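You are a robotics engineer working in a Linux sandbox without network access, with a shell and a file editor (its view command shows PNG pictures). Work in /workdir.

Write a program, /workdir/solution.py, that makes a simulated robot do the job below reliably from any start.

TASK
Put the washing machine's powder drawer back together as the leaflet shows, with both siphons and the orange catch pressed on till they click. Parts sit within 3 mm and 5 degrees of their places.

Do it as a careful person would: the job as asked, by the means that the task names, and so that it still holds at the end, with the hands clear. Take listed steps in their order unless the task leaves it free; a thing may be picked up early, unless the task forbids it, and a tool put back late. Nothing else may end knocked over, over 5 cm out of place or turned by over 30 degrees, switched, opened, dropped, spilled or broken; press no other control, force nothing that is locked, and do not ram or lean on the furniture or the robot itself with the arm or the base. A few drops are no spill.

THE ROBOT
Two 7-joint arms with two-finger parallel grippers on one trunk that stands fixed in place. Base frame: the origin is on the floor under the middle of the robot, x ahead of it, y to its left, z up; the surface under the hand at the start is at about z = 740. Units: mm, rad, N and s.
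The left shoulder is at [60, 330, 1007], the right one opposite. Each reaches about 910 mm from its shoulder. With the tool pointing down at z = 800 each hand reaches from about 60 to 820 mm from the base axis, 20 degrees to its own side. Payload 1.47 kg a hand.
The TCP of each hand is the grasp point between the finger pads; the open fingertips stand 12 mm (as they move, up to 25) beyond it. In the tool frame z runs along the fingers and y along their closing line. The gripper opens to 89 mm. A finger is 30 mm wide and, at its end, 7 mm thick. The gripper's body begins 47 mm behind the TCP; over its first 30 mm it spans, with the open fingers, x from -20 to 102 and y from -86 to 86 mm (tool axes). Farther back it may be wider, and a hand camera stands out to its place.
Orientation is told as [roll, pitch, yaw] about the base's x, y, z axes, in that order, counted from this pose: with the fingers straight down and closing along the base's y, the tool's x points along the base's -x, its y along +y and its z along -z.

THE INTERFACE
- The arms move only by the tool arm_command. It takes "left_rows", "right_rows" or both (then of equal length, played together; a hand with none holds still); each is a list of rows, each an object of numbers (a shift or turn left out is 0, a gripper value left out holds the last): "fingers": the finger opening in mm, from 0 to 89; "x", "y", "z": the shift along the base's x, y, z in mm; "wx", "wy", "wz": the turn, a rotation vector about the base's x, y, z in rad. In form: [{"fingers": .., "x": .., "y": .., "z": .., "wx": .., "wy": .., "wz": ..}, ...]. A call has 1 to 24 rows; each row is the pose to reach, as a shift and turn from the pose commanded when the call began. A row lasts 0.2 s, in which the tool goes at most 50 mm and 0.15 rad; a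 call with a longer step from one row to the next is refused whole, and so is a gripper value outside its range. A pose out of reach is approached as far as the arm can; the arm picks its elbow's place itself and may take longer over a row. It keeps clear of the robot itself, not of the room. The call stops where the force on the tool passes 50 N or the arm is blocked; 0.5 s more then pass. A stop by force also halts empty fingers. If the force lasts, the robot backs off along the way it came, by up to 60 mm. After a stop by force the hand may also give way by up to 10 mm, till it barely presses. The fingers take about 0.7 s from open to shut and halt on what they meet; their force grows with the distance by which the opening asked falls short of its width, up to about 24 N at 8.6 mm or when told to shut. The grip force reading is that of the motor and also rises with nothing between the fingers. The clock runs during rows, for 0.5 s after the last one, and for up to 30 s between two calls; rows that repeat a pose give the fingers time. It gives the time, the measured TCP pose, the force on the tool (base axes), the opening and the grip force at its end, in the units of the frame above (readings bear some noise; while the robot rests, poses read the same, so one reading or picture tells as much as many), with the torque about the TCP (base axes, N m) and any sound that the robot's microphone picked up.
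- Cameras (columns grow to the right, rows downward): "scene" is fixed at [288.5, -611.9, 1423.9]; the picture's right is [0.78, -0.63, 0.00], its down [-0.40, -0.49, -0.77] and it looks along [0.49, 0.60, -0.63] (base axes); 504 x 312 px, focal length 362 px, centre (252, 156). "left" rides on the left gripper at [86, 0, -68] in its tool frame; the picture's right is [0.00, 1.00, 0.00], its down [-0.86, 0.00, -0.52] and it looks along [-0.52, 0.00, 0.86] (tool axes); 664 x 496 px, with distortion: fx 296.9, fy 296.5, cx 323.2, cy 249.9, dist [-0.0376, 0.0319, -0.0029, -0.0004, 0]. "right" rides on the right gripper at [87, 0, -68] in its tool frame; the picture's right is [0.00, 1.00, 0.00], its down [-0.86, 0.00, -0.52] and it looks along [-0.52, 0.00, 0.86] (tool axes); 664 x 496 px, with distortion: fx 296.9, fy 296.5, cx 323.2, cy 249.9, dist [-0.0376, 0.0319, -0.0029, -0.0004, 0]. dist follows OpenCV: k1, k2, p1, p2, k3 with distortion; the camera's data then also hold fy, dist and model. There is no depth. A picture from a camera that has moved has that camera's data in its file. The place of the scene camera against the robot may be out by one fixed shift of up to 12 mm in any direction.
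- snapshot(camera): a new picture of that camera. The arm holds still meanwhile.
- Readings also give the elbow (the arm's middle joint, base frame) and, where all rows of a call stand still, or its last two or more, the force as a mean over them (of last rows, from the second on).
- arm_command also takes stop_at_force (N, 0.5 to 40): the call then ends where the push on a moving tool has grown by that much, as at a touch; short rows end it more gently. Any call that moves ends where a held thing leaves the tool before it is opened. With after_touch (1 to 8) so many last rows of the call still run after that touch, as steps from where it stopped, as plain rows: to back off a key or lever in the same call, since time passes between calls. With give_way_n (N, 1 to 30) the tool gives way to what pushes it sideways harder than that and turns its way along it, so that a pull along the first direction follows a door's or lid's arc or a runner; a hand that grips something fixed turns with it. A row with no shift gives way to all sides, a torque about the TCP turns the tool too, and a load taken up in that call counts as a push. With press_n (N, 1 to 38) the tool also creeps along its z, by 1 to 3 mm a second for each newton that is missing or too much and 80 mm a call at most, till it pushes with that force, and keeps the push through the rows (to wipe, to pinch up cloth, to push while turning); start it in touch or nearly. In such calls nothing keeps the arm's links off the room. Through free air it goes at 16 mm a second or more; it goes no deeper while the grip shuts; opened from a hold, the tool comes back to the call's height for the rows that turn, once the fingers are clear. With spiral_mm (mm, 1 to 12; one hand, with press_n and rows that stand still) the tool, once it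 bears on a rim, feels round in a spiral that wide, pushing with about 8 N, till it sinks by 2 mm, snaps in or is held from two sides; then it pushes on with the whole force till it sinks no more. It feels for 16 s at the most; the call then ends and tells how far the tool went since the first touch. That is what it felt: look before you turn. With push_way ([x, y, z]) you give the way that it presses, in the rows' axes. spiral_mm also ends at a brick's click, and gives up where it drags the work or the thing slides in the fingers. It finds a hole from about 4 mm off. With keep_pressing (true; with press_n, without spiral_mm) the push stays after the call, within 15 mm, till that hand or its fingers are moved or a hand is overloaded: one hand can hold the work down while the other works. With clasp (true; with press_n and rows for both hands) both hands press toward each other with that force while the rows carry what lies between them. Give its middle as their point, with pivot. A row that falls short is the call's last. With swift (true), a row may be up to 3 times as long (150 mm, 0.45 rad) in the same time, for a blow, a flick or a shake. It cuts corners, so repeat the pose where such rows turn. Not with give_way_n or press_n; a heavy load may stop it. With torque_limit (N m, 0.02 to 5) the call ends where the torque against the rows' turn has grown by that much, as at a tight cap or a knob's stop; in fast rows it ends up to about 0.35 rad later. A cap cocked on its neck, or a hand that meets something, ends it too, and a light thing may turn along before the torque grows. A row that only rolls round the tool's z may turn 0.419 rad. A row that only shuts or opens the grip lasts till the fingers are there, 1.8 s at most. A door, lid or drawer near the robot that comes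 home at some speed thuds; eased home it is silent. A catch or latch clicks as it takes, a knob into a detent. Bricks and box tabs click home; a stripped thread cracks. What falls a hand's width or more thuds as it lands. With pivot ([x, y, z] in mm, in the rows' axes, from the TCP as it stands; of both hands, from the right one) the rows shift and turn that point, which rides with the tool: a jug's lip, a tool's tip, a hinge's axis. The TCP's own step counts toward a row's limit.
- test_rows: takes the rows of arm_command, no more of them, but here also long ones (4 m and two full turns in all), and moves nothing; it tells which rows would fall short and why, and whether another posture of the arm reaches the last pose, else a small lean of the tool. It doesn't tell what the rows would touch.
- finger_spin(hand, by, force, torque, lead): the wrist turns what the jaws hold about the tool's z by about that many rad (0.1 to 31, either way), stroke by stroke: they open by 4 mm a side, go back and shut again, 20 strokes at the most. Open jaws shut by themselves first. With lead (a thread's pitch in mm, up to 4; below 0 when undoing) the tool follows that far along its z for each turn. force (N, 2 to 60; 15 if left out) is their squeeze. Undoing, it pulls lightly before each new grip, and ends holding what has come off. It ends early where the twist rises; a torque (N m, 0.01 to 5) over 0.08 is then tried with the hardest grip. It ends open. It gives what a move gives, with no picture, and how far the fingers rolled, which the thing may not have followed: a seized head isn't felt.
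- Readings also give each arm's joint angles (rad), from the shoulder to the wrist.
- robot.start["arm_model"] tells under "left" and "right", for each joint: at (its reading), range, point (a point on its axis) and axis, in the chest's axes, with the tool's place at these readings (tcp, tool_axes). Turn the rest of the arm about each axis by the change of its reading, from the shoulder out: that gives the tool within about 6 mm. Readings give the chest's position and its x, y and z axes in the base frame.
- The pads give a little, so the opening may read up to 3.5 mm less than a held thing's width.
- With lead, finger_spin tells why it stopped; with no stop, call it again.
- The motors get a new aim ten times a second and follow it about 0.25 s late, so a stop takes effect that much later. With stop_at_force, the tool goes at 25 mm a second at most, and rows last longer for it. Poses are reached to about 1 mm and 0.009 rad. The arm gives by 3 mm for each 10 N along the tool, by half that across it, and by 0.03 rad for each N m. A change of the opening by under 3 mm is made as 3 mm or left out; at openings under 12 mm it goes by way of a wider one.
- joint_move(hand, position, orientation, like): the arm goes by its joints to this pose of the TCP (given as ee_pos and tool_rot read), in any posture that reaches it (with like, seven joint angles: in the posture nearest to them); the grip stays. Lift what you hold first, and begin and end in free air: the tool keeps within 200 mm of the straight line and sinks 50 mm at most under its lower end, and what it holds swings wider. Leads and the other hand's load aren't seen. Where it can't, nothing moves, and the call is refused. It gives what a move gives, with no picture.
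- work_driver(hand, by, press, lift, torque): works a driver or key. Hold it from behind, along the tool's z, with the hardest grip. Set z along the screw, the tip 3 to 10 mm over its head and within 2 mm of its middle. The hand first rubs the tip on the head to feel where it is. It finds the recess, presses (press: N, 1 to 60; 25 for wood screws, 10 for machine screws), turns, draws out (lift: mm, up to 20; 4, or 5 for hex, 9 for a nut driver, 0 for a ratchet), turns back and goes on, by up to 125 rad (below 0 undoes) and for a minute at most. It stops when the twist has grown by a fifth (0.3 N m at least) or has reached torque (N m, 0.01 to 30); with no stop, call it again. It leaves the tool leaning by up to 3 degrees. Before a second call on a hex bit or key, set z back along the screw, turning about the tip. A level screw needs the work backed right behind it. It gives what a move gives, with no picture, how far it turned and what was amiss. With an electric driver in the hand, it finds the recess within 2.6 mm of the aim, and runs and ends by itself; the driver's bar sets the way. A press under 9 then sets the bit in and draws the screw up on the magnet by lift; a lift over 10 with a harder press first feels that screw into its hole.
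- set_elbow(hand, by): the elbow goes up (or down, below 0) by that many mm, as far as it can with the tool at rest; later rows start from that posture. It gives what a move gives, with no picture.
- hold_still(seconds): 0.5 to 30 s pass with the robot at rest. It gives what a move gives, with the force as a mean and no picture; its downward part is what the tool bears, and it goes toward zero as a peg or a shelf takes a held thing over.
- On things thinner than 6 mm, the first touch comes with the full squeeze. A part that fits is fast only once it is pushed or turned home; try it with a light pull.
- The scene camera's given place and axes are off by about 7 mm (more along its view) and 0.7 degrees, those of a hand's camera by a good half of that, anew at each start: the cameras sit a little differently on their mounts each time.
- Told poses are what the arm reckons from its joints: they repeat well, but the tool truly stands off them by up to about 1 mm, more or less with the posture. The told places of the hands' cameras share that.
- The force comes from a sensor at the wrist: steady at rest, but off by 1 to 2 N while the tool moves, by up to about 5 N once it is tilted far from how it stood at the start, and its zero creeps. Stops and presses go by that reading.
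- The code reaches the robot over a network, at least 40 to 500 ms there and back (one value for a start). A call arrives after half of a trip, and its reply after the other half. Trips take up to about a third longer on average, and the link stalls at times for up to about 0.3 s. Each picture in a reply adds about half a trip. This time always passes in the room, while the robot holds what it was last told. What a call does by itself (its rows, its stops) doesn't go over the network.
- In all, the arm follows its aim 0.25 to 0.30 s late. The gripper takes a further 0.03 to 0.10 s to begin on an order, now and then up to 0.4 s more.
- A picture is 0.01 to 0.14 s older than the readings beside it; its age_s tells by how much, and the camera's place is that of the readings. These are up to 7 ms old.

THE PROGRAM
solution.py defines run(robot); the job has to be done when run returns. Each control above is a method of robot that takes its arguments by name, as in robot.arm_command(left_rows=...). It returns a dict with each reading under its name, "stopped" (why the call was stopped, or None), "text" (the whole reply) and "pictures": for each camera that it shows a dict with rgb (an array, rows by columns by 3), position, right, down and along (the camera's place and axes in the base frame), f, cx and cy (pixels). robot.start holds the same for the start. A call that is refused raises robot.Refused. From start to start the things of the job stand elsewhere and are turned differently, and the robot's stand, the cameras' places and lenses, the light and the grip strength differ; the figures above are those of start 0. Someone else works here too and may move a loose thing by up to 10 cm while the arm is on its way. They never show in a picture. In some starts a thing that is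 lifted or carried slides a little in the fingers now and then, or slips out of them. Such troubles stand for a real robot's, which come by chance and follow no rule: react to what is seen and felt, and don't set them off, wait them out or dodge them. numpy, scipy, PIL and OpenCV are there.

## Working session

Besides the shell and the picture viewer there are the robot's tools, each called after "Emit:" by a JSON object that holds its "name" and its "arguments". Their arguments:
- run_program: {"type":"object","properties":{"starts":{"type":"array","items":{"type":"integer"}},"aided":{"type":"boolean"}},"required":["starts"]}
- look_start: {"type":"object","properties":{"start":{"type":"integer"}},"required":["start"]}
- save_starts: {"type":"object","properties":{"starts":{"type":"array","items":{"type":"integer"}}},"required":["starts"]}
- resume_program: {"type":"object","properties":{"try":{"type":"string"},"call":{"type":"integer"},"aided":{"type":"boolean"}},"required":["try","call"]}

Start 0 reads:
t: 0.0
left_ee_pos: [490.8, 359.2, 1007.9]
left_tool_rot: [-0.002, 0.0, 0.001]
left_ft_force: [0.0, 0.0, 0.0]
left_ft_torque: [0.0, 0.0, 0.0]
left_width: 88.8
left_gripper_force: 0.1
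left_joint angles: [1.278, -0.454, -1.155, 2.065, -0.428, 1.297, -2.854]
left_elbow: [74.1, 449.0, 1279.8]
right_ee_pos: [376.9, -105.2, 1075.9]
right_tool_rot: [0.0, 0.0, 0.0]
right_ft_force: [0.0, 0.0, 0.0]
right_ft_torque: [0.0, 0.0, 0.0]
right_width: 88.8
right_gripper_force: 0.1
right_joint angles: [0.846, -0.312, -0.194, 2.04, -0.059, 1.408, -2.47]
right_elbow: [39.9, -367.1, 1302.0]
chest position: [0.1, -0.1, 1007.1]
chest axes: [[1.0, 0.0, 0.0], [0.0, 1.0, 0.0], [0.0, 0.0, 1.0]]
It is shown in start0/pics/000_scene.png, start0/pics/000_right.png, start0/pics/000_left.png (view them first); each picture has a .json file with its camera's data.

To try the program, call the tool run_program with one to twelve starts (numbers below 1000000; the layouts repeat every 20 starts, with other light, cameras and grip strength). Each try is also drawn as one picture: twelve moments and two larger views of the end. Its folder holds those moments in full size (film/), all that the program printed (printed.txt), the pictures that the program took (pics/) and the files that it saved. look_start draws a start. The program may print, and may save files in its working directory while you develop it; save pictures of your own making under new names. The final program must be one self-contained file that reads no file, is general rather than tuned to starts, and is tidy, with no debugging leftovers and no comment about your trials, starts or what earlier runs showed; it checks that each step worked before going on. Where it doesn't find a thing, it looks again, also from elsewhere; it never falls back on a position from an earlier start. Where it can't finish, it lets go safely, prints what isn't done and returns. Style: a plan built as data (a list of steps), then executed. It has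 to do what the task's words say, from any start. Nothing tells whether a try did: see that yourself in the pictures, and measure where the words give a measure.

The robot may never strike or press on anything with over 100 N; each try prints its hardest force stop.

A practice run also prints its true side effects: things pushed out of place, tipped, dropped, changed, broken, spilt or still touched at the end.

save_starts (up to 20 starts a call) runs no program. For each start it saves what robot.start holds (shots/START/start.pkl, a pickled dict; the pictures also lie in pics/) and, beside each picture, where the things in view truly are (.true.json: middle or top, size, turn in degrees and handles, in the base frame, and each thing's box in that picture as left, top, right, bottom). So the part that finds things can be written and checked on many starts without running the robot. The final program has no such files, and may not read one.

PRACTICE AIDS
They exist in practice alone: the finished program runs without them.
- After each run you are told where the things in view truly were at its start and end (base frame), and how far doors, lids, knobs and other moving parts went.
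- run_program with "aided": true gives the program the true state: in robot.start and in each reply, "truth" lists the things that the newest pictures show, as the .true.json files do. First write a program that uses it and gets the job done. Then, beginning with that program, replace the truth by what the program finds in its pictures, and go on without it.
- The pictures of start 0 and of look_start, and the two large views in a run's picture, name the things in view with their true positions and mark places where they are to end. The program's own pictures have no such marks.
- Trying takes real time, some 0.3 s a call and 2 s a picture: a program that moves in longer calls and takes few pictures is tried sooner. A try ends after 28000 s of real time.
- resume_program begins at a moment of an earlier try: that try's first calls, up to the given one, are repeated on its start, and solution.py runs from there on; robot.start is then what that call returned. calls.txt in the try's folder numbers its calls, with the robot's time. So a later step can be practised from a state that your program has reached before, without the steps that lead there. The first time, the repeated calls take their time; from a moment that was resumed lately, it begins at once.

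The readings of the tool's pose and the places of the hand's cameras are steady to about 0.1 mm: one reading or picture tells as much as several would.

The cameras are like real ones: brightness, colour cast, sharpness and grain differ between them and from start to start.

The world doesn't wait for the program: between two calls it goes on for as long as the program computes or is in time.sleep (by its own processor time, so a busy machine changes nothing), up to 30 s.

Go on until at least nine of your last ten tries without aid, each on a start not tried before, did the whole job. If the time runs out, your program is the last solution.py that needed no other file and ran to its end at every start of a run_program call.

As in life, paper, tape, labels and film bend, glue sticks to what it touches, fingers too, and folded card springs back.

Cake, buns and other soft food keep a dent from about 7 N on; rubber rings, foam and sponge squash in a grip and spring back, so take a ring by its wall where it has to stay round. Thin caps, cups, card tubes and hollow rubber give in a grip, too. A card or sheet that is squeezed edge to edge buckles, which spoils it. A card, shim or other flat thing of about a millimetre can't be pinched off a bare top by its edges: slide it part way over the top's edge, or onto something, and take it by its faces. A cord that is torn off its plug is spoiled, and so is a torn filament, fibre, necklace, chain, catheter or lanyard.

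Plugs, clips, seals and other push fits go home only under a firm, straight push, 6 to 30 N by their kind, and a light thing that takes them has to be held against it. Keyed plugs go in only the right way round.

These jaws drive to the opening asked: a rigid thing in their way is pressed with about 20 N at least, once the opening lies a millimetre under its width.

```bash
cd /workdir; ls -laR . | head -50; cat start0/pics/*.json; nproc; free -g; python3 -c "import cv2, scipy, numpy; print(cv2.__version__, scipy.__version__, numpy.__version__)"; python3 --version
```

```text
.:
total 16
drwxr-xr-x  4 agent agent 4096 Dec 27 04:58 .
drwxr-xr-x 22 root  root  4096 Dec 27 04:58 ..
drwxr-xr-x  2 agent agent 4096 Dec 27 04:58 pics
drwxr-xr-x  3 agent agent 4096 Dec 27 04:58 start0

./pics:
total 8
drwxr-xr-x 2 agent agent 4096 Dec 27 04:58 .
drwxr-xr-x 4 agent agent 4096 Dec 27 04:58 ..

./start0:
total 12
drwxr-xr-x 3 agent agent 4096 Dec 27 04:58 .
drwxr-xr-x 4 agent agent 4096 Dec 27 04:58 ..
drwxr-xr-x 2 agent agent 4096 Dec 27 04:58 pics

./start0/pics:
total 1168
drwxr-xr-x 2 agent agent   4096 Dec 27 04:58 .
drwxr-xr-x 3 agent agent   4096 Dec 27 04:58 ..
-rw-r--r-- 1 agent agent    275 Jan  1  1970 000_left.json
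-rw-r--r-- 1 agent agent 420593 Jan  1  1970 000_left.png
-rw-r--r-- 1 agent agent    276 Jan  1  1970 000_right.json
-rw-r--r-- 1 agent agent 486572 Jan  1  1970 000_right.png
-rw-r--r-- 1 agent agent    197 Jan  1  1970 000_scene.json
-rw-r--r-- 1 agent agent 262418 Jan  1  1970 000_scene.png
{"position": [404.8, 358.8, 1075.7], "right": [-0.0013, 1.0, -0.0023], "down": [0.8563, 0.0023, 0.5166], "along": [0.5166, -0.0013, -0.8563], "f": 296.9, "cx": 323.2, "cy": 249.9, "fy": 296.5, "dist": [-0.0376, 0.0319, -0.0029, -0.0004, 0], "model": "radial", "age_s": 0.024}{"position": [290.4, -105.0, 1142.7], "right": [0.0003, 1.0, -0.0002], "down": [0.8555, -0.0001, 0.5177], "along": [0.5177, -0.0003, -0.8555], "f": 296.9, "cx": 323.2, "cy": 249.9, "fy": 296.5, "dist": [-0.0376, 0.0319, -0.0029, -0.0004, 0], "model": "radial", "age_s": 0.017}{"position": [288.5, -611.9, 1423.9], "right": [0.7756, -0.6312, 0.0], "down": [-0.4008, -0.4925, -0.7726], "along": [0.4876, 0.5992, -0.6349], "f": 361.9, "cx": 252.0, "cy": 156.0, "age_s": 0.067}2
               total        used        free      shared  buff/cache   available
Mem:               3           0           3           0           0           3
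Swap:              0           0           0
4.12.0 1.16.1 2.3.5
Python 3.13.15
```

View /workdir/start0/pics/000_scene.png

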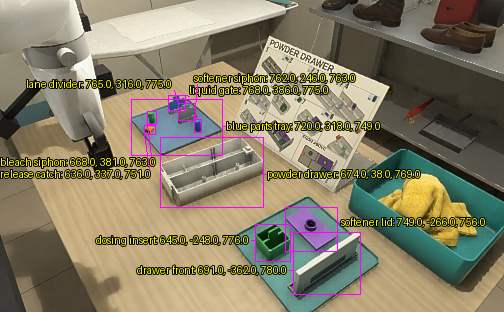

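View /workdir/start0/pics/000_right.png

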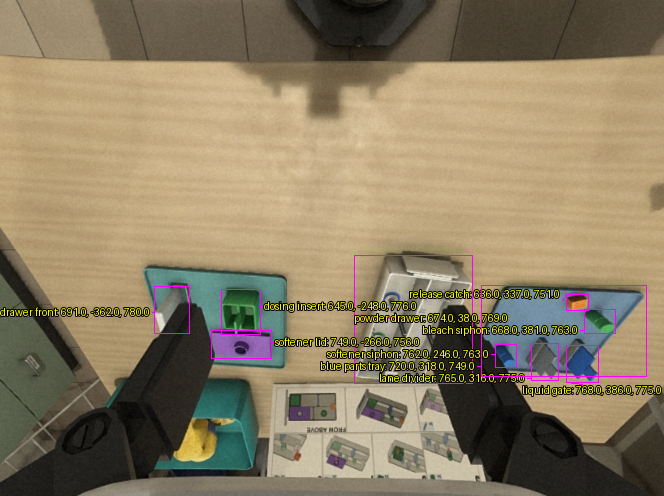

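View /workdir/start0/pics/000_left.png

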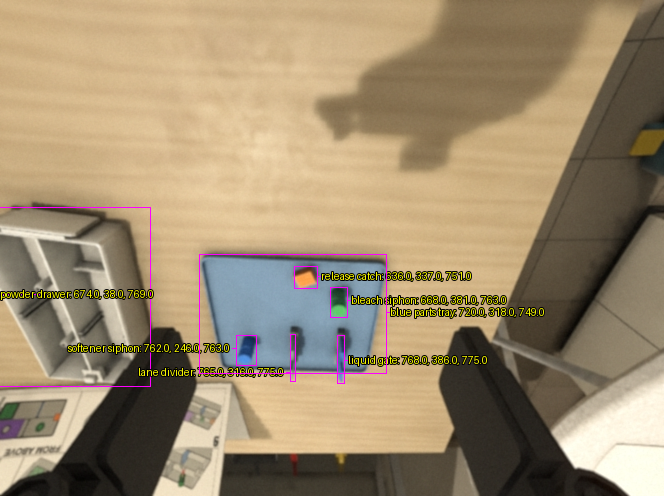

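Emit:
{"name": "save_starts", "arguments": {"starts": [0,1,2,3,4,5,6,7,8,9,10,11,12,13,14,15,16,17,18,19]}}

```text
shots/0: start.pkl, pics/000_scene.true.json, pics/000_right.true.json, pics/000_left.true.json
shots/1: start.pkl, pics/000_scene.true.json, pics/000_right.true.json, pics/000_left.true.json
shots/2: start.pkl, pics/000_scene.true.json, pics/000_right.true.json, pics/000_left.true.json
shots/3: start.pkl, pics/000_scene.true.json, pics/000_right.true.json, pics/000_left.true.json
shots/4: start.pkl, pics/000_scene.true.json, pics/000_right.true.json, pics/000_left.true.json
shots/5: start.pkl, pics/000_scene.true.json, pics/000_right.true.json, pics/000_left.true.json
shots/6: start.pkl, pics/000_scene.true.json, pics/000_right.true.json, pics/000_left.true.json
shots/7: start.pkl, pics/000_scene.true.json, pics/000_right.true.json, pics/000_left.true.json
shots/8: start.pkl, pics/000_scene.true.json, pics/000_right.true.json, pics/000_left.true.json
shots/9: start.pkl, pics/000_scene.true.json, pics/000_right.true.json, pics/000_left.true.json
shots/10: start.pkl, pics/000_scene.true.json, pics/000_right.true.json, pics/000_left.true.json
shots/11: start.pkl, pics/000_scene.true.json, pics/000_right.true.json, pics/000_left.true.json
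shots/12: start.pkl, pics/000_scene.true.json, pics/000_right.true.json, pics/000_left.true.json
shots/13: start.pkl, pics/000_scene.true.json, pics/000_right.true.json, pics/000_left.true.json
shots/14: start.pkl, pics/000_scene.true.json, pics/000_right.true.json, pics/000_left.true.json
shots/15: start.pkl, pics/000_scene.true.json, pics/000_right.true.json, pics/000_left.true.json
shots/16: start.pkl, pics/000_scene.true.json, pics/000_right.true.json, pics/000_left.true.json
shots/17: start.pkl, pics/000_scene.true.json, pics/000_right.true.json, pics/000_left.true.json
shots/18: start.pkl, pics/000_scene.true.json, pics/000_right.true.json, pics/000_left.true.json
shots/19: start.pkl, pics/000_scene.true.json, pics/000_right.true.json, pics/000_left.true.json
```

```bash
cd /workdir; ls -R shots/0; cat shots/0/pics/000_scene.true.json; echo; python3 -c "
import pickle
d=pickle.load(open('shots/0/start.pkl','rb'))
for k,v in d.items():
    if k=='pictures':
        for c,p in v.items(): print(c,{a:(b.shape if hasattr(b,'shape') else b) for a,b in p.items()})
    else: print(k,repr(v))
"; pip list 2>/dev/null; which gcc g++ cc
```

```text
shots/0:
pics
start.pkl

shots/0/pics:
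000_left.json
000_left.png
000_left.true.json
000_right.json
000_right.png
000_right.true.json
000_scene.json
000_scene.png
000_scene.true.json
{"time_s": 0.0, "things": [{"name": "powder drawer", "centre": [674.0, 38.0, 769.0], "size": [258.0, 130.0, 58.0], "yaw": 172.0, "tilt": 0, "foot_top_z": [740.0, 798.0], "box": [160, 137, 263, 207]}, {"name": "liquid gate", "centre": [768.0, 386.0, 775.0], "size": [4.0, 59.0, 62.0], "yaw": -93.0, "tilt": 0, "foot_top_z": [744.0, 806.0], "box": [168, 95, 185, 111]}, {"name": "lane divider", "centre": [765.0, 316.0, 775.0], "size": [4.0, 59.0, 62.0], "yaw": -93.0, "tilt": 0, "foot_top_z": [744.0, 806.0], "box": [178, 103, 195, 120]}, {"name": "dosing insert", "centre": [645.0, -248.0, 776.0], "size": [55.0, 59.0, 64.0], "yaw": -94.0, "tilt": 0, "foot_top_z": [744.0, 808.0], "box": [255, 224, 290, 261]}, {"name": "softener lid", "centre": [749.0, -266.0, 756.0], "size": [110.0, 63.0, 24.0], "yaw": -94.0, "tilt": 0, "foot_top_z": [744.0, 768.0], "box": [285, 207, 337, 251]}, {"name": "drawer front", "centre": [691.0, -362.0, 780.0], "size": [20.0, 170.0, 72.0], "yaw": -94.0, "tilt": 0, "foot_top_z": [744.0, 816.0], "box": [293, 232, 360, 294]}, {"name": "softener siphon", "centre": [762.0, 246.0, 763.0], "size": [21.0, 21.0, 38.0], "yaw": -93.0, "tilt": 0, "foot_top_z": [744.0, 782.0], "box": [194, 119, 201, 132]}, {"name": "bleach siphon", "centre": [668.0, 381.0, 763.0], "size": [21.0, 21.0, 38.0], "yaw": -93.0, "tilt": 0, "foot_top_z": [744.0, 782.0], "box": [147, 111, 156, 124]}, {"name": "release catch", "centre": [636.0, 337.0, 751.0], "size": [20.0, 24.0, 14.0], "yaw": 21.0, "tilt": 0, "foot_top_z": [744.0, 758.0], "box": [144, 125, 155, 134]}, {"name": "blue parts tray", "centre": [720.0, 318.0, 749.0], "size": [240.0, 220.0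, 18.0], "yaw": -93.0, "tilt": 0, "foot_top_z": [740.0, 758.0], "box": [131, 99, 222, 155]}]}
stopped None
text 't: 0.0\nleft_ee_pos: [490.8, 359.2, 1007.9]\nleft_tool_rot: [-0.002, 0.0, 0.001]\nleft_ft_force: [0.0, 0.0, 0.0]\nleft_ft_torque: [0.0, 0.0, 0.0]\nleft_width: 88.8\nleft_gripper_force: 0.1\nleft_joint angles: [1.278, -0.454, -1.155, 2.065, -0.428, 1.297, -2.854]\nleft_elbow: [74.1, 449.0, 1279.8]\nright_ee_pos: [376.9, -105.2, 1075.9]\nright_tool_rot: [0.0, 0.0, 0.0]\nright_ft_force: [0.0, 0.0, 0.0]\nright_ft_torque: [0.0, 0.0, 0.0]\nright_width: 88.8\nright_gripper_force: 0.1\nright_joint angles: [0.846, -0.312, -0.194, 2.04, -0.059, 1.408, -2.47]\nright_elbow: [39.9, -367.1, 1302.0]\nchest position: [0.1, -0.1, 1007.1]\nchest axes: [[1.0, 0.0, 0.0], [0.0, 1.0, 0.0], [0.0, 0.0, 1.0]]'
t 0.0
left_ee_pos [490.8, 359.2, 1007.9]
left_tool_rot [-0.002, 0.0, 0.001]
left_ft_force [0.0, 0.0, 0.0]
left_ft_torque [0.0, 0.0, 0.0]
left_width 88.8
left_gripper_force 0.1
left_joint angles [1.278, -0.454, -1.155, 2.065, -0.428, 1.297, -2.854]
left_elbow [74.1, 449.0, 1279.8]
right_ee_pos [376.9, -105.2, 1075.9]
right_tool_rot [0.0, 0.0, 0.0]
right_ft_force [0.0, 0.0, 0.0]
right_ft_torque [0.0, 0.0, 0.0]
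right_width 88.8
right_gripper_force 0.1
right_joint angles [0.846, -0.312, -0.194, 2.04, -0.059, 1.408, -2.47]
right_elbow [39.9, -367.1, 1302.0]
chest position [0.1, -0.1, 1007.1]
chest axes [[1.0, 0.0, 0.0], [0.0, 1.0, 0.0], [0.0, 0.0, 1.0]]
scene {'position': (3,), 'right': (3,), 'down': (3,), 'along': (3,), 'f': 361.9, 'cx': 252.0, 'cy': 156.0, 'age_s': 0.067, 'rgb': (312, 504, 3)}
right {'position': (3,), 'right': (3,), 'down': (3,), 'along': (3,), 'f': 296.9, 'cx': 323.2, 'cy': 249.9, 'fy': 296.5, 'dist': (5,), 'model': 'radial', 'age_s': 0.017, 'rgb': (496, 664, 3)}
left {'position': (3,), 'right': (3,), 'down': (3,), 'along': (3,), 'f': 296.9, 'cx': 323.2, 'cy': 249.9, 'fy': 296.5, 'dist': (5,), 'model': 'radial', 'age_s': 0.024, 'rgb': (496, 664, 3)}
arm_model {'left': {'at': [1.27758, -0.45466, -1.15506, 2.06542, -0.42848, 1.29713, -2.85274], 'range': [[-3.05433, 3.05433], [-2.02458, 2.05949], [-3.05433, 3.05433], [-0.05236, 3.15905], [-3.05433, 3.05433], [-1.65806, 3.10669], [-3.05433, 3.05433]], 'point': [[60.0, 330.0, 0.0], [60.0, 330.0, 0.0], [22.8, 453.2, 263.2], [74.3, 448.8, 272.6], [418.0, 381.1, 247.7], [418.0, 381.1, 247.7], [490.8, 359.5, 150.7]], 'axis': [[0.0, 0.0, -1.0], [0.9573, 0.289, 0.0], [0.1269, -0.4204, -0.8984], [0.149, 0.9036, -0.4017], [-0.9233, 0.2725, 0.2705], [0.2826, 0.9593, -0.0019], [0.0007, 0.0018, 1.0]], 'slides': [False, False, False, False, False, False, False], 'tcp': [490.7, 359.2, 0.9], 'tool_axes': [[-1.0, -0.0024, 0.0007], [-0.0024, 1.0, -0.0018], [-0.0007, -0.0018, -1.0]]}, 'right': {'at': [0.84718, -0.31259, -0.19338, 2.04029, -0.06004, 1.40796, -2.46982], 'range': [[-3.05433, 3.05433], [-2.02458, 2.05949], [-3.05433, 3.05433], [-0.05236, 3.15905], [-3.05433, 3.05433], [-1.65806, 3.10669], [-3.05433, 3.05433]], 'point':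 [[60.0, -330.0, 0.0], [60.0, -330.0, 0.0], [0.4, -397.5, 278.8], [40.4, -367.5, 294.6], [317.4, -152.7, 315.7], [317.4, -152.7, 315.7], [376.9, -105.3, 218.8]], 'axis': [[0.0, 0.0, 1.0], [-0.7495, 0.662, 0.0], [-0.2035, -0.2304, 0.9516], [-0.6144, 0.7868, 0.0591], [0.7719, 0.6149, -0.1614], [-0.6231, 0.7822, 0.0], [0.0006, 0.0004, -1.0]], 'slides': [False, False, False, False, False, False, False], 'tcp': [377.0, -105.2, 69.0], 'tool_axes': [[-1.0, -0.0008, -0.0006], [-0.0008, 1.0, 0.0004], [0.0006, 0.0004, -1.0]]}}which: no gcc in (/usr/local/sbin:/usr/local/bin:/usr/sbin:/usr/bin:/sbin:/bin)
which: no g++ in (/usr/local/sbin:/usr/local/bin:/usr/sbin:/usr/bin:/sbin:/bin)
which: no cc in (/usr/local/sbin:/usr/local/bin:/usr/sbin:/usr/bin:/sbin:/bin)
```

```bash
cd /workdir; cat > /tmp/mont.py <<'E'
import numpy as np, json
from PIL import Image
ims=[Image.open(f'shots/{i}/pics/000_scene.png').convert('RGB') for i in range(20)]
for k in range(2):
    W=Image.new('RGB',(504*3,312*4))
    for j,im in enumerate(ims[k*10:k*10+10]): W.paste(im,((j%3)*504,(j//3)*312))
    W.save(f'/tmp/m{k}.png')
import pickle
for i in range(20):
    th={}
    for c in ['scene','left','right']:
        for t in json.load(open(f'shots/{i}/pics/000_{c}.true.json'))['things']: th[t['name']]=t
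    d=pickle.load(open(f'shots/{i}/start.pkl','rb'))
    print(i,d['left_ee_pos'],d['right_ee_pos'],d['chest position'],d['scene']['position'])
    for n in sorted(th): t=th[n]; print('    ',n,t['centre'],t['size'],t['yaw'],t['tilt'],t['foot_top_z'])
E
python3 /tmp/mont.py
```

```text
Traceback (most recent call last):
  File "/tmp/mont.py", line 14, in <module>
    print(i,d['left_ee_pos'],d['right_ee_pos'],d['chest position'],d['scene']['position'])
                                                                   ~^^^^^^^^^
KeyError: 'scene'
```

View /tmp/m0.png

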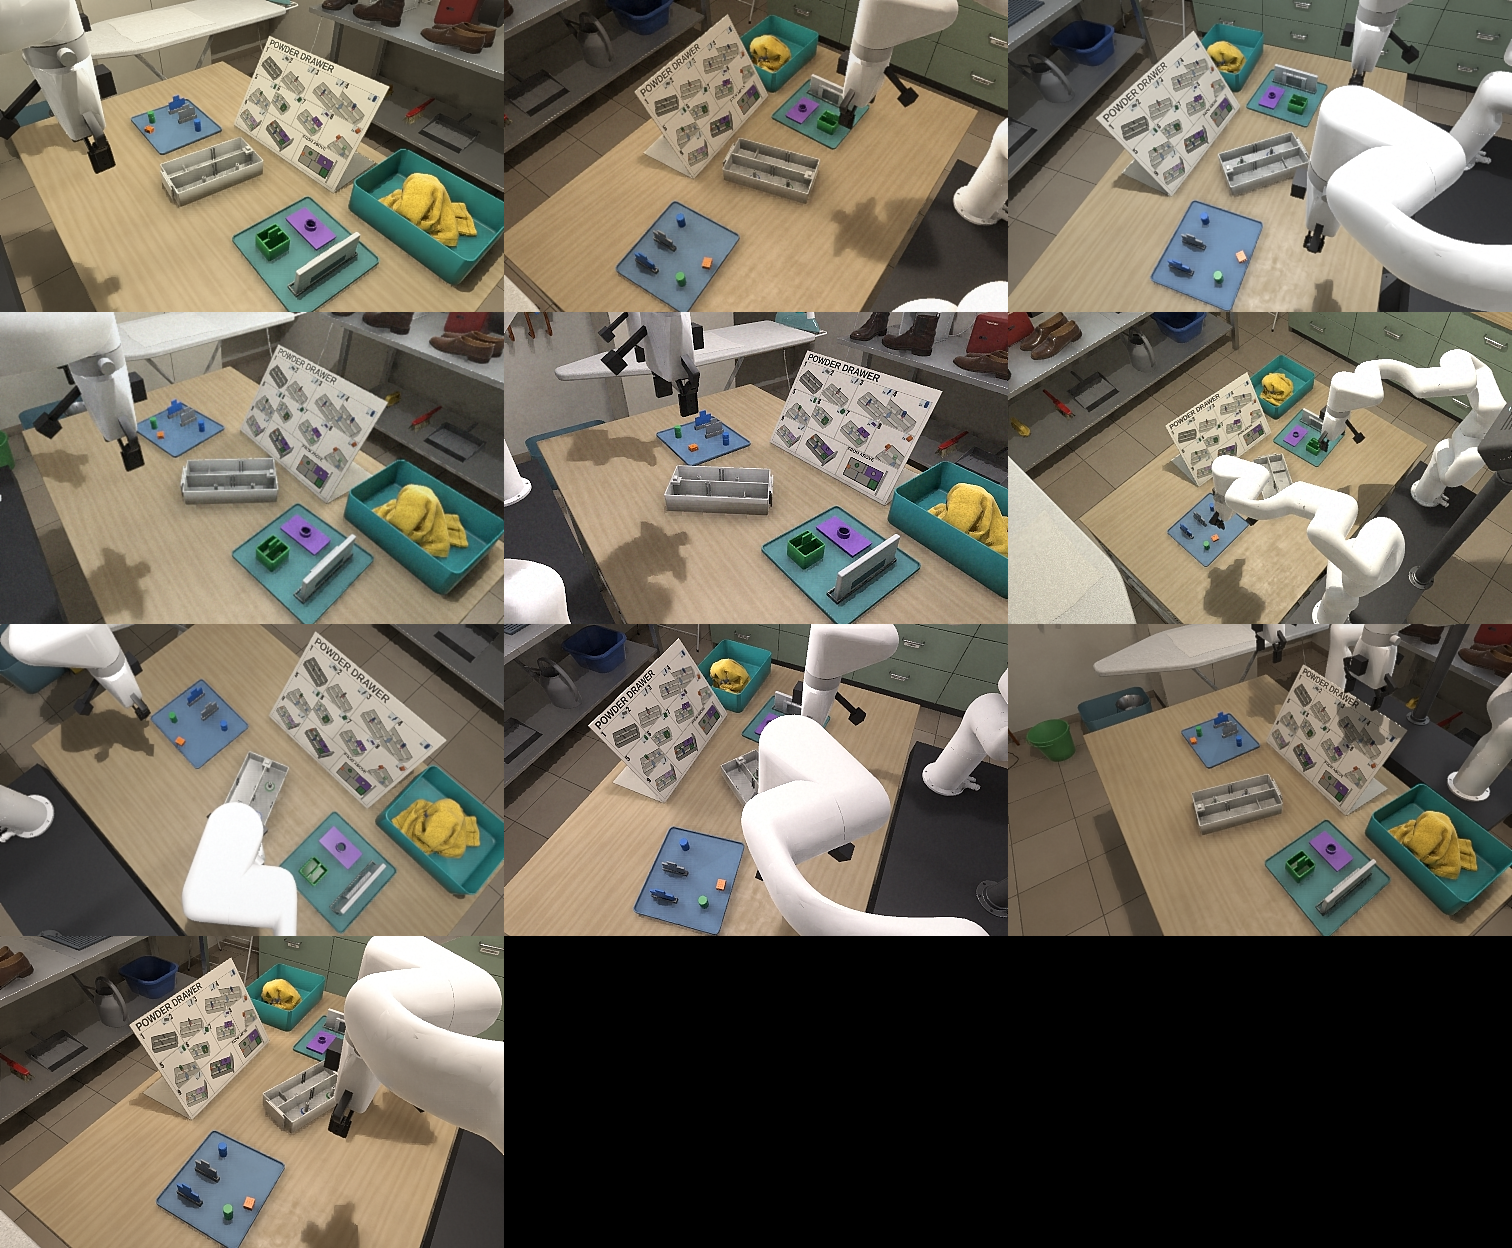

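View /tmp/m1.png

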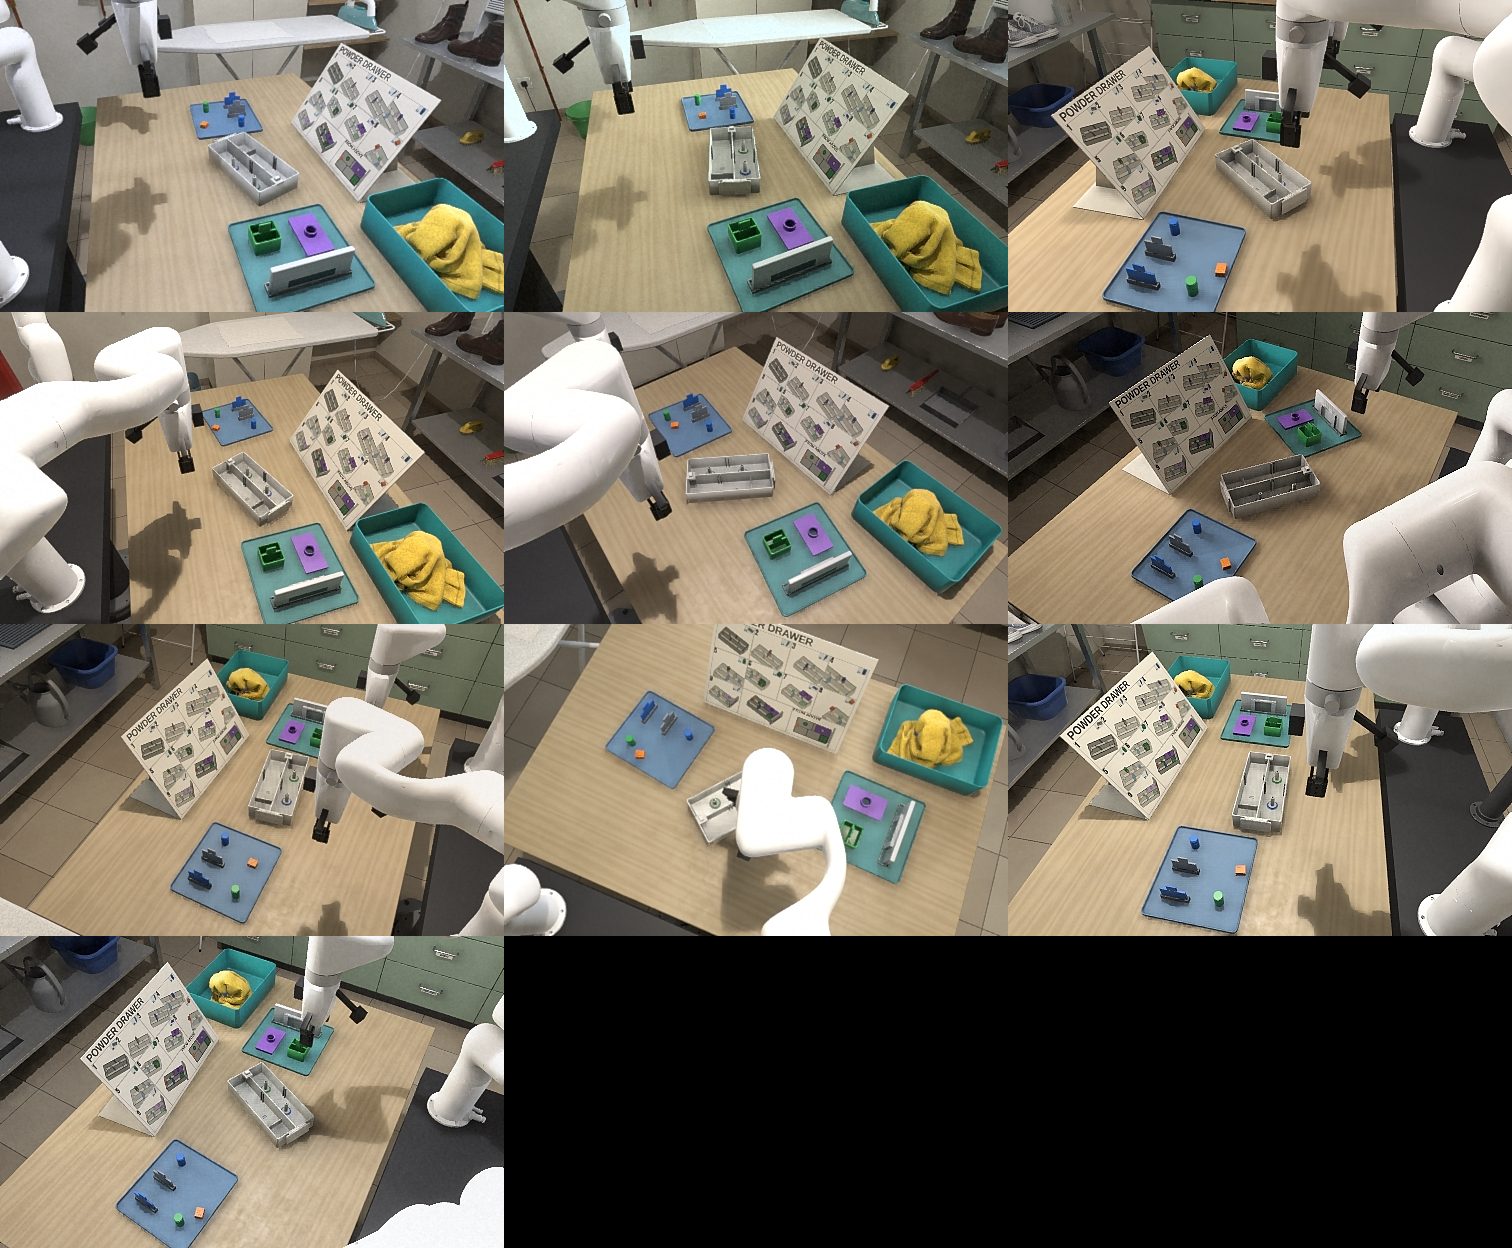

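```bash
cd /workdir; cat > /tmp/mont.py <<'E'
import numpy as np, json
import pickle
for i in range(20):
    th={}
    for c in ['scene','left','right']:
        for t in json.load(open(f'shots/{i}/pics/000_{c}.true.json'))['things']: th[t['name']]=t
    d=pickle.load(open(f'shots/{i}/start.pkl','rb'))
    print(i,d['left_ee_pos'],d['left_tool_rot'],d['right_ee_pos'],d['right_tool_rot'],d['chest position'],d['pictures']['scene']['position'], d['pictures']['left']['f'],d['pictures']['right']['f'])
    print('   '+' | '.join(f"{''.join(w[0:3] for w in n.split())} {int(th[n]['centre'][0])},{int(th[n]['centre'][1])},{int(th[n]['foot_top_z'][0])} {int(th[n]['yaw'])}" for n in sorted(th)))
sz={}
for i in range(20):
    for c in ['scene','left','right']:
        for t in json.load(open(f'shots/{i}/pics/000_{c}.true.json'))['things']: sz.setdefault(t['name'],set()).add(tuple(t['size']))
print(sz)
E
python3 /tmp/mont.py
```

```text
0 [490.8, 359.2, 1007.9] [-0.002, 0.0, 0.001] [376.9, -105.2, 1075.9] [0.0, 0.0, 0.0] [0.1, -0.1, 1007.1] [ 288.5 -611.9 1423.9] 296.9 296.9
   blesip 668,381,744 -93 | blupartra 720,318,740 -93 | dosins 645,-248,744 -94 | drafro 691,-362,744 -94 | landiv 765,316,744 -93 | liqgat 768,386,744 -93 | powdra 674,38,740 172 | relcat 636,337,744 21 | soflid 749,-266,744 -94 | sofsip 762,246,744 -93
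1 [337.6, 618.4, 996.6] [0.0, 0.0, 0.0] [377.5, -104.6, 1096.9] [0.0, 0.0, 0.002] [-0.1, -0.2, 1007.2] [ 153.4  560.1 1729.5] 296.9 296.9
   blesip 556,316,744 -84 | dosins 540,-345,744 -90 | drafro 595,-455,744 -90 | landiv 661,267,744 -84 | liqgat 654,336,744 -84 | powdra 580,-81,740 17 | relcat 538,244,744 -155 | soflid 645,-355,744 -90 | sofsip 668,197,744 -84
2 [419.7, 195.4, 1043.6] [0.0, 0.0, 0.002] [422.3, -191.1, 1067.3] [0.0, -0.002, -0.004] [0.1, -0.0, 1007.0] [ 440.4  457.5 1567.6] 296.9 296.9
   blesip 610,280,744 -90 | blupartra 665,220,740 -90 | dosins 592,-365,744 -95 | drafro 636,-479,744 -95 | landiv 710,220,744 -90 | liqgat 710,290,744 -90 | powdra 619,-84,740 -139 | relcat 579,211,744 47 | soflid 695,-384,744 -95 | sofsip 710,150,744 -90
3 [385.4, 256.5, 1064.3] [0.0, 0.0, 0.002] [376.0, -109.5, 1070.0] [0.0, 0.0, 0.0] [-0.1, 0.1, 1007.1] [ 278.1 -615.5 1444.9] 296.9 296.9
   blesip 600,377,744 -79 | blupartra 665,329,740 -79 | dosins 594,-268,744 -83 | drafro 661,-371,744 -83 | landiv 710,337,744 -79 | liqgat 696,406,744 -79 | powdra 648,-11,740 146 | relcat 594,317,744 -23 | soflid 699,-266,744 -83 | sofsip 723,269,744 -79
4 [470.1, 241.7, 1031.9] [0.0, 0.0, 0.0] [378.4, -101.8, 1076.3] [0.0, -0.002, 0.0] [0.0, -0.0, 1007.0] [ 131.7 -667.4 1342.3] 296.9 296.9
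   blesip 560,330,744 -90 | blupartra 615,270,740 -90 | dosins 540,-295,744 -90 | drafro 595,-405,744 -90 | landiv 660,270,744 -90 | liqgat 660,340,744 -90 | powdra 509,-16,740 -40 | relcat 560,230,744 -90 | soflid 645,-305,744 -90 | sofsip 660,200,744 -90
5 [467.3, 371.7, 1033.0] [0.0, 0.0, 0.0] [388.3, -50.9, 1088.5] [-0.002, 0.0, 0.002] [0.0, 0.0, 1007.0] [ -43.1  794.7 2239.5] 296.9 296.9
   blesip 560,430,744 -90 | blupartra 615,370,740 -90 | dosins 541,-206,744 -85 | drafro 604,-311,744 -85 | landiv 660,370,744 -90 | liqgat 660,440,744 -90 | powdra 548,52,740 -35 | relcat 562,385,744 -19 | soflid 646,-208,744 -85 | sofsip 660,300,744 -90
6 [473.8, 246.8, 1009.8] [0.0, 0.0, 0.002] [419.8, -194.7, 1025.5] [0.0, 0.0, 0.002] [-0.1, -0.0, 1007.1] [ 387.8 -262.2 1745.6] 296.9 296.9
   blesip 563,282,744 -91 | blupartra 616,221,740 -91 | dosins 540,-345,744 -90 | drafro 595,-455,744 -90 | landiv 661,220,744 -91 | liqgat 663,290,744 -91 | powdra 557,-83,740 -157 | relcat 528,209,744 15 | soflid 645,-355,744 -90 | sofsip 660,150,744 -91 | teapartra 595,-390,740 -90
7 [395.6, 240.2, 1051.3] [0.0, -0.002, 0.0] [451.4, -103.2, 998.2] [0.0, 0.0, 0.0] [-0.0, 0.1, 1007.0] [ 329.1  468.4 1582. ] 296.9 296.9
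   blesip 543,322,744 -79 | blupartra 609,273,740 -79 | dosins 543,-286,744 -95 | drafro 588,-400,744 -95 | landiv 653,282,744 -79 | liqgat 639,351,744 -79 | powdra 557,-30,740 146 | relcat 528,264,744 -166 | soflid 646,-304,744 -95 | sofsip 666,213,744 -79 | teapartra 594,-335,740 -95
8 [385.2, 72.2, 1059.0] [0.0, -0.002, 0.0] [437.2, -294.2, 1040.8] [0.0, 0.0, 0.0] [-0.1, -0.1, 1007.0] [1007.3  525.4 1522.5] 296.9 296.9Traceback (most recent call last):
  File "/tmp/mont.py", line 9, in <module>
    print('   '+' | '.join(f"{''.join(w[0:3] for w in n.split())} {int(th[n]['centre'][0])},{int(th[n]['centre'][1])},{int(th[n]['foot_top_z'][0])} {int(th[n]['yaw'])}" for n in sorted(th)))
                ~~~~~~~~~~^^^^^^^^^^^^^^^^^^^^^^^^^^^^^^^^^^^^^^^^^^^^^^^^^^^^^^^^^^^^^^^^^^^^^^^^^^^^^^^^^^^^^^^^^^^^^^^^^^^^^^^^^^^^^^^^^^^^^^^^^^^^^^^^^^^^^^^^^^^^^^^^^^^^^^^^^^^^^^^^^^^
  File "/tmp/mont.py", line 9, in <genexpr>
    print('   '+' | '.join(f"{''.join(w[0:3] for w in n.split())} {int(th[n]['centre'][0])},{int(th[n]['centre'][1])},{int(th[n]['foot_top_z'][0])} {int(th[n]['yaw'])}" for n in sorted(th)))
                                                                                                                           ~~~~~^^^^^^^^^^^^^^
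KeyError: 'foot_top_z'
```

Emit:
{"name": "look_start", "arguments": {"start": 8}}

```text
t: 0.0
left_ee_pos: [385.2, 72.2, 1059.0]
left_tool_rot: [0.0, -0.002, 0.0]
left_ft_force: [0.0, 0.0, 0.0]
left_ft_torque: [0.0, 0.0, 0.0]
left_width: 88.7
left_gripper_force: 0.0
left_joint angles: [0.813, -0.222, -0.126, 2.011, -0.03, 1.351, -2.445]
left_elbow: [54.9, 344.1, 1303.9]
right_ee_pos: [437.2, -294.2, 1040.8]
right_tool_rot: [0.0, 0.0, 0.0]
right_ft_force: [0.0, 0.0, 0.0]
right_ft_torque: [0.0, 0.0, 0.0]
right_width: 88.7
right_gripper_force: 0.0
right_joint angles: [1.114, -0.538, -0.81, 2.152, -0.387, 1.395, -2.69]
right_elbow: [41.0, -453.9, 1277.0]
chest position: [-0.1, -0.1, 1007.0]
chest axes: [[1.0, -0.0002, 0.0], [0.0002, 1.0, 0.0], [0.0, 0.0, 1.0]]
pictures: runs/002_start8/pics/000_scene.png, runs/002_start8/pics/000_right.png, runs/002_start8/pics/000_left.png
```

```bash
cd /workdir; cat > /tmp/mont.py <<'E'
import numpy as np, json
import pickle
for i in range(8,20):
    th={}
    for c in ['scene','left','right']:
        for t in json.load(open(f'shots/{i}/pics/000_{c}.true.json'))['things']: th[t['name']]=t
    d=pickle.load(open(f'shots/{i}/start.pkl','rb'))
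    print(i,d['left_ee_pos'],d['right_ee_pos'],d['pictures']['scene']['position'], d['pictures']['left']['f'],d['pictures']['right']['f'])
    print('   '+' | '.join(f"{''.join(w[0:3] for w in n.split())} {int(th[n]['centre'][0])},{int(th[n]['centre'][1])} {int(th[n]['yaw'])}" if 'foot_top_z' in th[n] else str(th[n]) for n in sorted(th)))
sz={}
for i in range(20):
    for c in ['scene','left','right']:
        for t in json.load(open(f'shots/{i}/pics/000_{c}.true.json'))['things']: sz.setdefault(t['name'],set()).add((tuple(t.get('size',())),tuple(t.get('foot_top_z',()))))
print(sz)
from PIL import Image
W=Image.new('RGB',(664*2,496+312))
W.paste(Image.open('runs/002_start8/pics/000_left.png'),(0,0));W.paste(Image.open('runs/002_start8/pics/000_right.png'),(664,0));W.paste(Image.open('runs/002_start8/pics/000_scene.png'),(0,496))
W.save('/tmp/a.png')
E
python3 /tmp/mont.py
```

```text
8 [385.2, 72.2, 1059.0] [437.2, -294.2, 1040.8] [1007.3  525.4 1522.5] 296.9 296.9
   blesip 690,-380 90 | blupartra 635,-320 90 | dosins 706,268 94 | drafro 643,374 94 | dralea 391,-11 92 | landiv 590,-320 90 | liqgat 590,-390 90 | powdra 736,-2 166 | relcat 727,-355 170 | soflid 600,270 94 | sofsip 590,-250 90 | {'name': 'yellow t-shirt', 'centre': [367.0, 406.0, 776.0], 'corners': [[468.0, 355.0, 748.0], [320.0, 523.0, 752.0], [267.0, 441.0, 746.0], [438.0, 306.0, 748.0]], 'top_z': 855.0, 'own_corners': [[446.0, 410.0, 745.0], [374.0, 402.0, 745.0], [318.0, 504.0, 745.0], [422.0, 329.0, 745.0]], 'lies_open': 0.21, 'neck': [283.0, 429.0, 749.0]}
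9 [400.3, 231.7, 1052.9] [459.2, -59.2, 1024.8] [ 326.8  626.  1490.8] 296.9 296.9
   blesip 556,393 -87 | blupartra 614,336 -87 | dosins 542,-265 -91 | drafro 595,-376 -91 | landiv 659,339 -87 | liqgat 655,408 -87 | powdra 568,-19 69 | relcat 531,346 14 | soflid 647,-277 -91 | sofsip 663,269 -87 | teapartra 596,-311 -91
10 [432.2, 164.8, 1001.3] [419.1, -195.8, 1059.2] [ 404.7 -848.5 1337.1] 296.9 296.9
   blesip 610,228 -94 | blupartra 660,164 -94 | dosins 594,-407 -91 | drafro 646,-518 -91 | landiv 705,161 -94 | liqgat 710,231 -94 | powdra 648,-152 107 | relcat 580,124 138 | soflid 698,-419 -91 | sofsip 701,91 -94
11 [389.4, 248.4, 1072.4] [450.5, -106.1, 1018.8] [ 502.6 -794.8 1347. ] 296.9 296.9
   blesip 656,346 -91 | dosins 642,-318 -84 | drafro 708,-422 -84 | landiv 755,284 -91 | liqgat 756,354 -91 | powdra 688,-44 -103 | relcat 654,246 -91 | soflid 747,-318 -84 | sofsip 754,214 -91
12 [406.1, 221.9, 1053.0] [382.9, -82.3, 1064.8] [ 332.5  741.7 1356.5] 296.9 296.9
   blesip 560,380 -90 | blupartra 615,320 -90 | dosins 540,-245 -90 | drafro 595,-355 -90 | landiv 660,320 -90 | liqgat 660,390 -90 | powdra 517,27 142 | relcat 523,323 9 | soflid 645,-255 -90 | sofsip 660,250 -90 | teapartra 595,-290 -90
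13 [459.9, 656.1, 1092.2] [434.2, -241.0, 1018.1] [ 426.8 -811.6 1523.4] 296.9 296.9
   blesip 603,252 -81 | dosins 594,-419 -91 | drafro 647,-530 -91 | landiv 710,207 -81 | liqgat 700,277 -81 | powdra 618,-173 -69 | relcat 578,172 -133 | soflid 699,-431 -91 | sofsip 721,138 -81 | teapartra 649,-465 -91
14 [466.0, 311.8, 1021.6] [377.3, -103.4, 1071.0] [ 327.8 -478.9 1560.4] 296.9 296.9
   blesip 611,394 -95 | blupartra 660,329 -95 | dosins 596,-219 -103 | drafro 624,-339 -103 | landiv 705,325 -95 | liqgat 711,395 -95 | powdra 628,30 -33 | relcat 611,345 61 | soflid 696,-253 -103 | sofsip 698,255 -95
15 [324.8, 630.2, 1019.2] [372.0, -121.8, 1072.1] [ 179.   695.9 1664.2] 296.9 296.9
   blesip 560,330 -90 | dosins 564,-271 -122 | drafro 551,-393 -122 | landiv 660,270 -90 | liqgat 660,340 -90 | powdra 568,-16 50 | relcat 538,250 50 | soflid 647,-335 -122 | sofsip 660,200 -90 | teapartra 586,-338 -122
16 [438.2, 305.2, 1055.7] [438.8, -146.9, 993.1] [ 366.2  845.1 1753.6] 296.9 296.9
   blesip 614,390 -92 | blupartra 667,328 -92 | dosins 590,-245 -90 | drafro 645,-355 -90 | landiv 712,326 -92 | liqgat 715,396 -92 | powdra 639,15 97 | relcat 610,290 -92 | soflid 695,-255 -90 | sofsip 709,256 -92 | teapartra 645,-290 -90
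17 [326.6, 628.8, 1090.1] [447.8, -118.5, 1036.1] [ 262.3 -174.1 1888.9] 296.9 296.9
   blesip 566,329 -99 | dosins 542,-328 -93 | drafro 592,-440 -93 | landiv 655,253 -99 | liqgat 666,323 -99 | powdra 522,-27 -39 | relcat 541,290 19 | soflid 646,-343 -93 | sofsip 644,184 -99 | teapartra 595,-375 -93
18 [389.9, 248.5, 1072.5] [375.3, -111.6, 1066.3] [ 415.   653.2 1481.1] 296.9 296.9
   blesip 560,380 -90 | blupartra 615,320 -90 | dosins 540,-245 -90 | drafro 595,-355 -90 | landiv 660,320 -90 | liqgat 660,390 -90 | powdra 521,48 92 | relcat 530,298 103 | soflid 645,-255 -90 | sofsip 660,250 -90 | teapartra 595,-290 -90
19 [331.2, 624.9, 1024.2] [443.6, -133.4, 1058.6] [ 207.6  576.3 1750.2] 296.9 296.9
   blesip 559,333 -94 | dosins 543,-315 -88 | drafro 601,-424 -88 | landiv 654,266 -94 | liqgat 659,336 -94 | powdra 525,-79 154 | relcat 528,292 -161 | soflid 648,-323 -88 | sofsip 649,196 -94 | teapartra 599,-359 -88
{'powder drawer': {((258.0, 130.0, 58.0), (740.0, 798.0))}, 'liquid gate': {((4.0, 59.0, 62.0), (744.0, 806.0))}, 'lane divider': {((4.0, 59.0, 62.0), (744.0, 806.0))}, 'dosing insert': {((55.0, 59.0, 64.0), (744.0, 808.0))}, 'softener lid': {((110.0, 63.0, 24.0), (744.0, 768.0))}, 'drawer front': {((20.0, 170.0, 72.0), (744.0, 816.0))}, 'softener siphon': {((21.0, 21.0, 38.0), (744.0, 782.0))}, 'bleach siphon': {((21.0, 21.0, 38.0), (744.0, 782.0))}, 'release catch': {((20.0, 24.0, 14.0), (744.0, 758.0))}, 'blue parts tray': {((240.0, 220.0, 18.0), (740.0, 758.0))}, 'teal parts tray': {((240.0, 240.0, 12.0), (740.0, 752.0))}, 'drawer leaflet': {((420.0, 193.0, 265.0), (740.0, 1005.0))}, 'yellow t-shirt': {((), ())}}
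```

View /tmp/a.png

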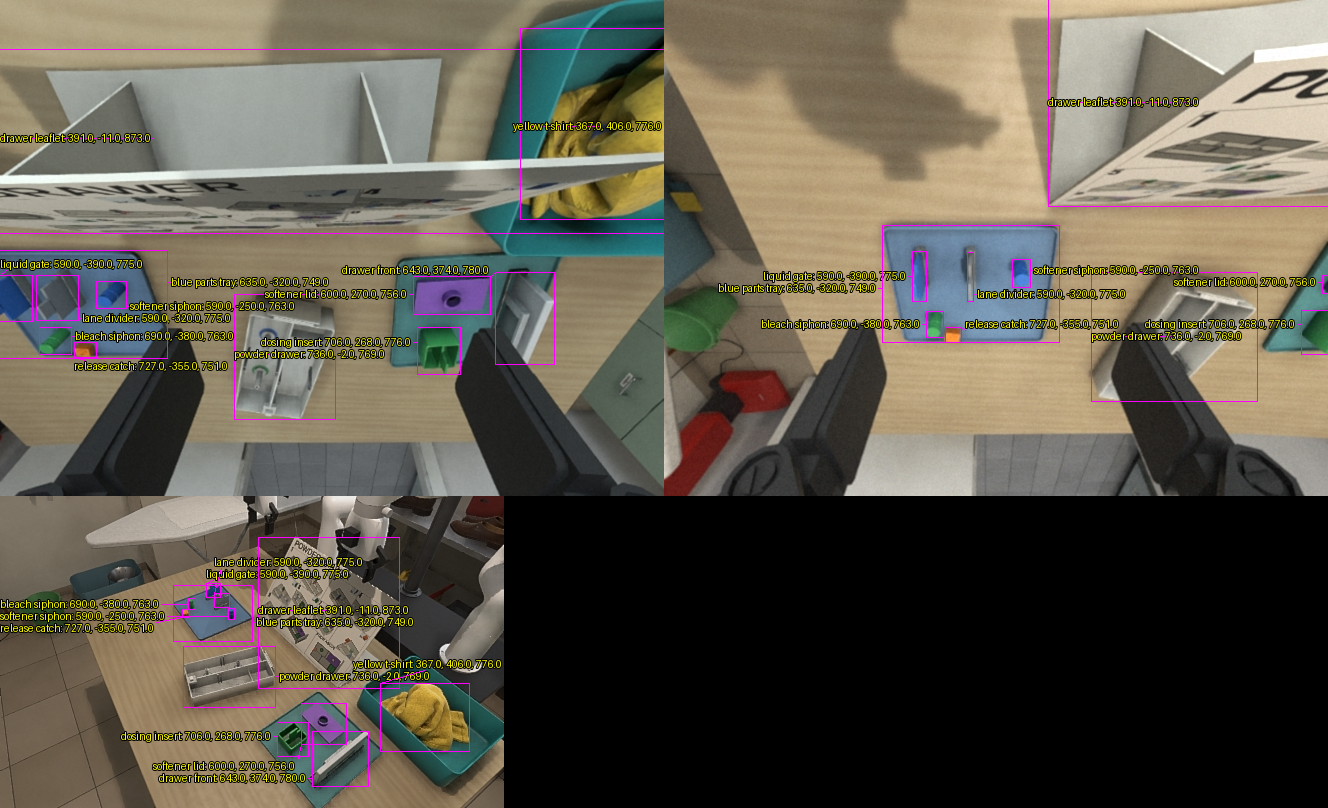

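```bash
mkdir -p /workdir/dev; cd /workdir; cat > dev/base.py <<'E'
import numpy as np, json, pickle, time, os
from scipy.spatial.transform import Rotation as Rot
R0 = np.diag([-1., 1., -1.])
def rot_of(rpy): return Rot.from_euler('xyz', rpy).as_matrix() @ R0
def rpy_of(R): return Rot.from_matrix(R @ R0.T).as_euler('xyz')
def Rz(a): return Rot.from_rotvec([0,0,a]).as_matrix()
def Ry(a): return Rot.from_rotvec([0,a,0]).as_matrix()
def Rx(a): return Rot.from_rotvec([a,0,0]).as_matrix()
CAM = np.array([86.,0,-68])
class Arm:
    def __init__(s, robot, name):
        s.r=robot; s.n=name; s.last=robot.start; s.sync()
    def sync(s):
        s.p=np.array(s.last[s.n+'_ee_pos']); s.R=rot_of(s.last[s.n+'_tool_rot'])
    def go(s,p,R=None,fingers=None,step=45,rstep=.14,hold=0,**kw):
        R=s.R if R is None else R; p=np.array(p,float)
        while True:
            d=p-s.p; w=Rot.from_matrix(R@s.R.T).as_rotvec()
            n=max(1,int(np.ceil(max(np.linalg.norm(d)/step,np.linalg.norm(w)/rstep))))
            m=min(n,24-hold)
            rows=[]
            for i in list(range(1,m+1))+[m]*hold:
                t=i/n; row=dict(zip(['x','y','z','wx','wy','wz'],map(float,[*(d*t),*(w*t)])))
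                if fingers is not None: row['fingers']=fingers
                rows.append(row)
            s.last=s.r.arm_command(**{s.n+'_rows':rows},**kw)
            if s.last['stopped']:
                print('stopped',s.last['stopped']); s.sync(); return s.last
            s.p=s.p+d*m/n; s.R=Rot.from_rotvec(w*m/n).as_matrix()@s.R
            if m==n: return s.last
    def look(s,target,dist,yaw,pitch,fingers=None):
        R=Rz(yaw)@Ry(-pitch)@R0
        along=R@np.array([-.52,0,.86]); c=np.array(target)-along*dist
        return s.go(c-R@CAM,R,fingers)
E
cat > dev/e1.py <<'E'
def run(robot):
    print(os.getcwd(), [k for k in robot.start], [m for m in dir(robot) if not m.startswith('_')])
    print(robot.start['truth'])
    a=Arm(robot,'right'); l=Arm(robot,'left')
    out=[]
    def snap(a,tag):
        r=robot.snapshot(camera=a.n); out.append((tag,a.n,r)); print(tag,r[a.n+'_ee_pos'],r[a.n+'_tool_rot'],a.p.round(1),r['t'])
    l.go([400,450,1050])
    r=a.look([840,-10,880],300,0,.5); print(r['text']); print(list(r), list(r['pictures'])); snap(a,'leaf')
    for y in (130,40,-50,-140):
        a.look([850,y,900],170,0,.5); snap(a,'leaf')
        a.look([810,y,820],170,0,.3); snap(a,'leaf')
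    a.go([500,-100,1050],R0)
    for yaw in (0,1.2,-1.2):
        a.look([509,-16,760],250,yaw,-.3); snap(a,'drawer')
    print(out[-1][2]['truth'])
    pickle.dump(out,open('out.pkl','wb'))
E
cat dev/base.py dev/e1.py > solution.py
```

```text
(no output)
```

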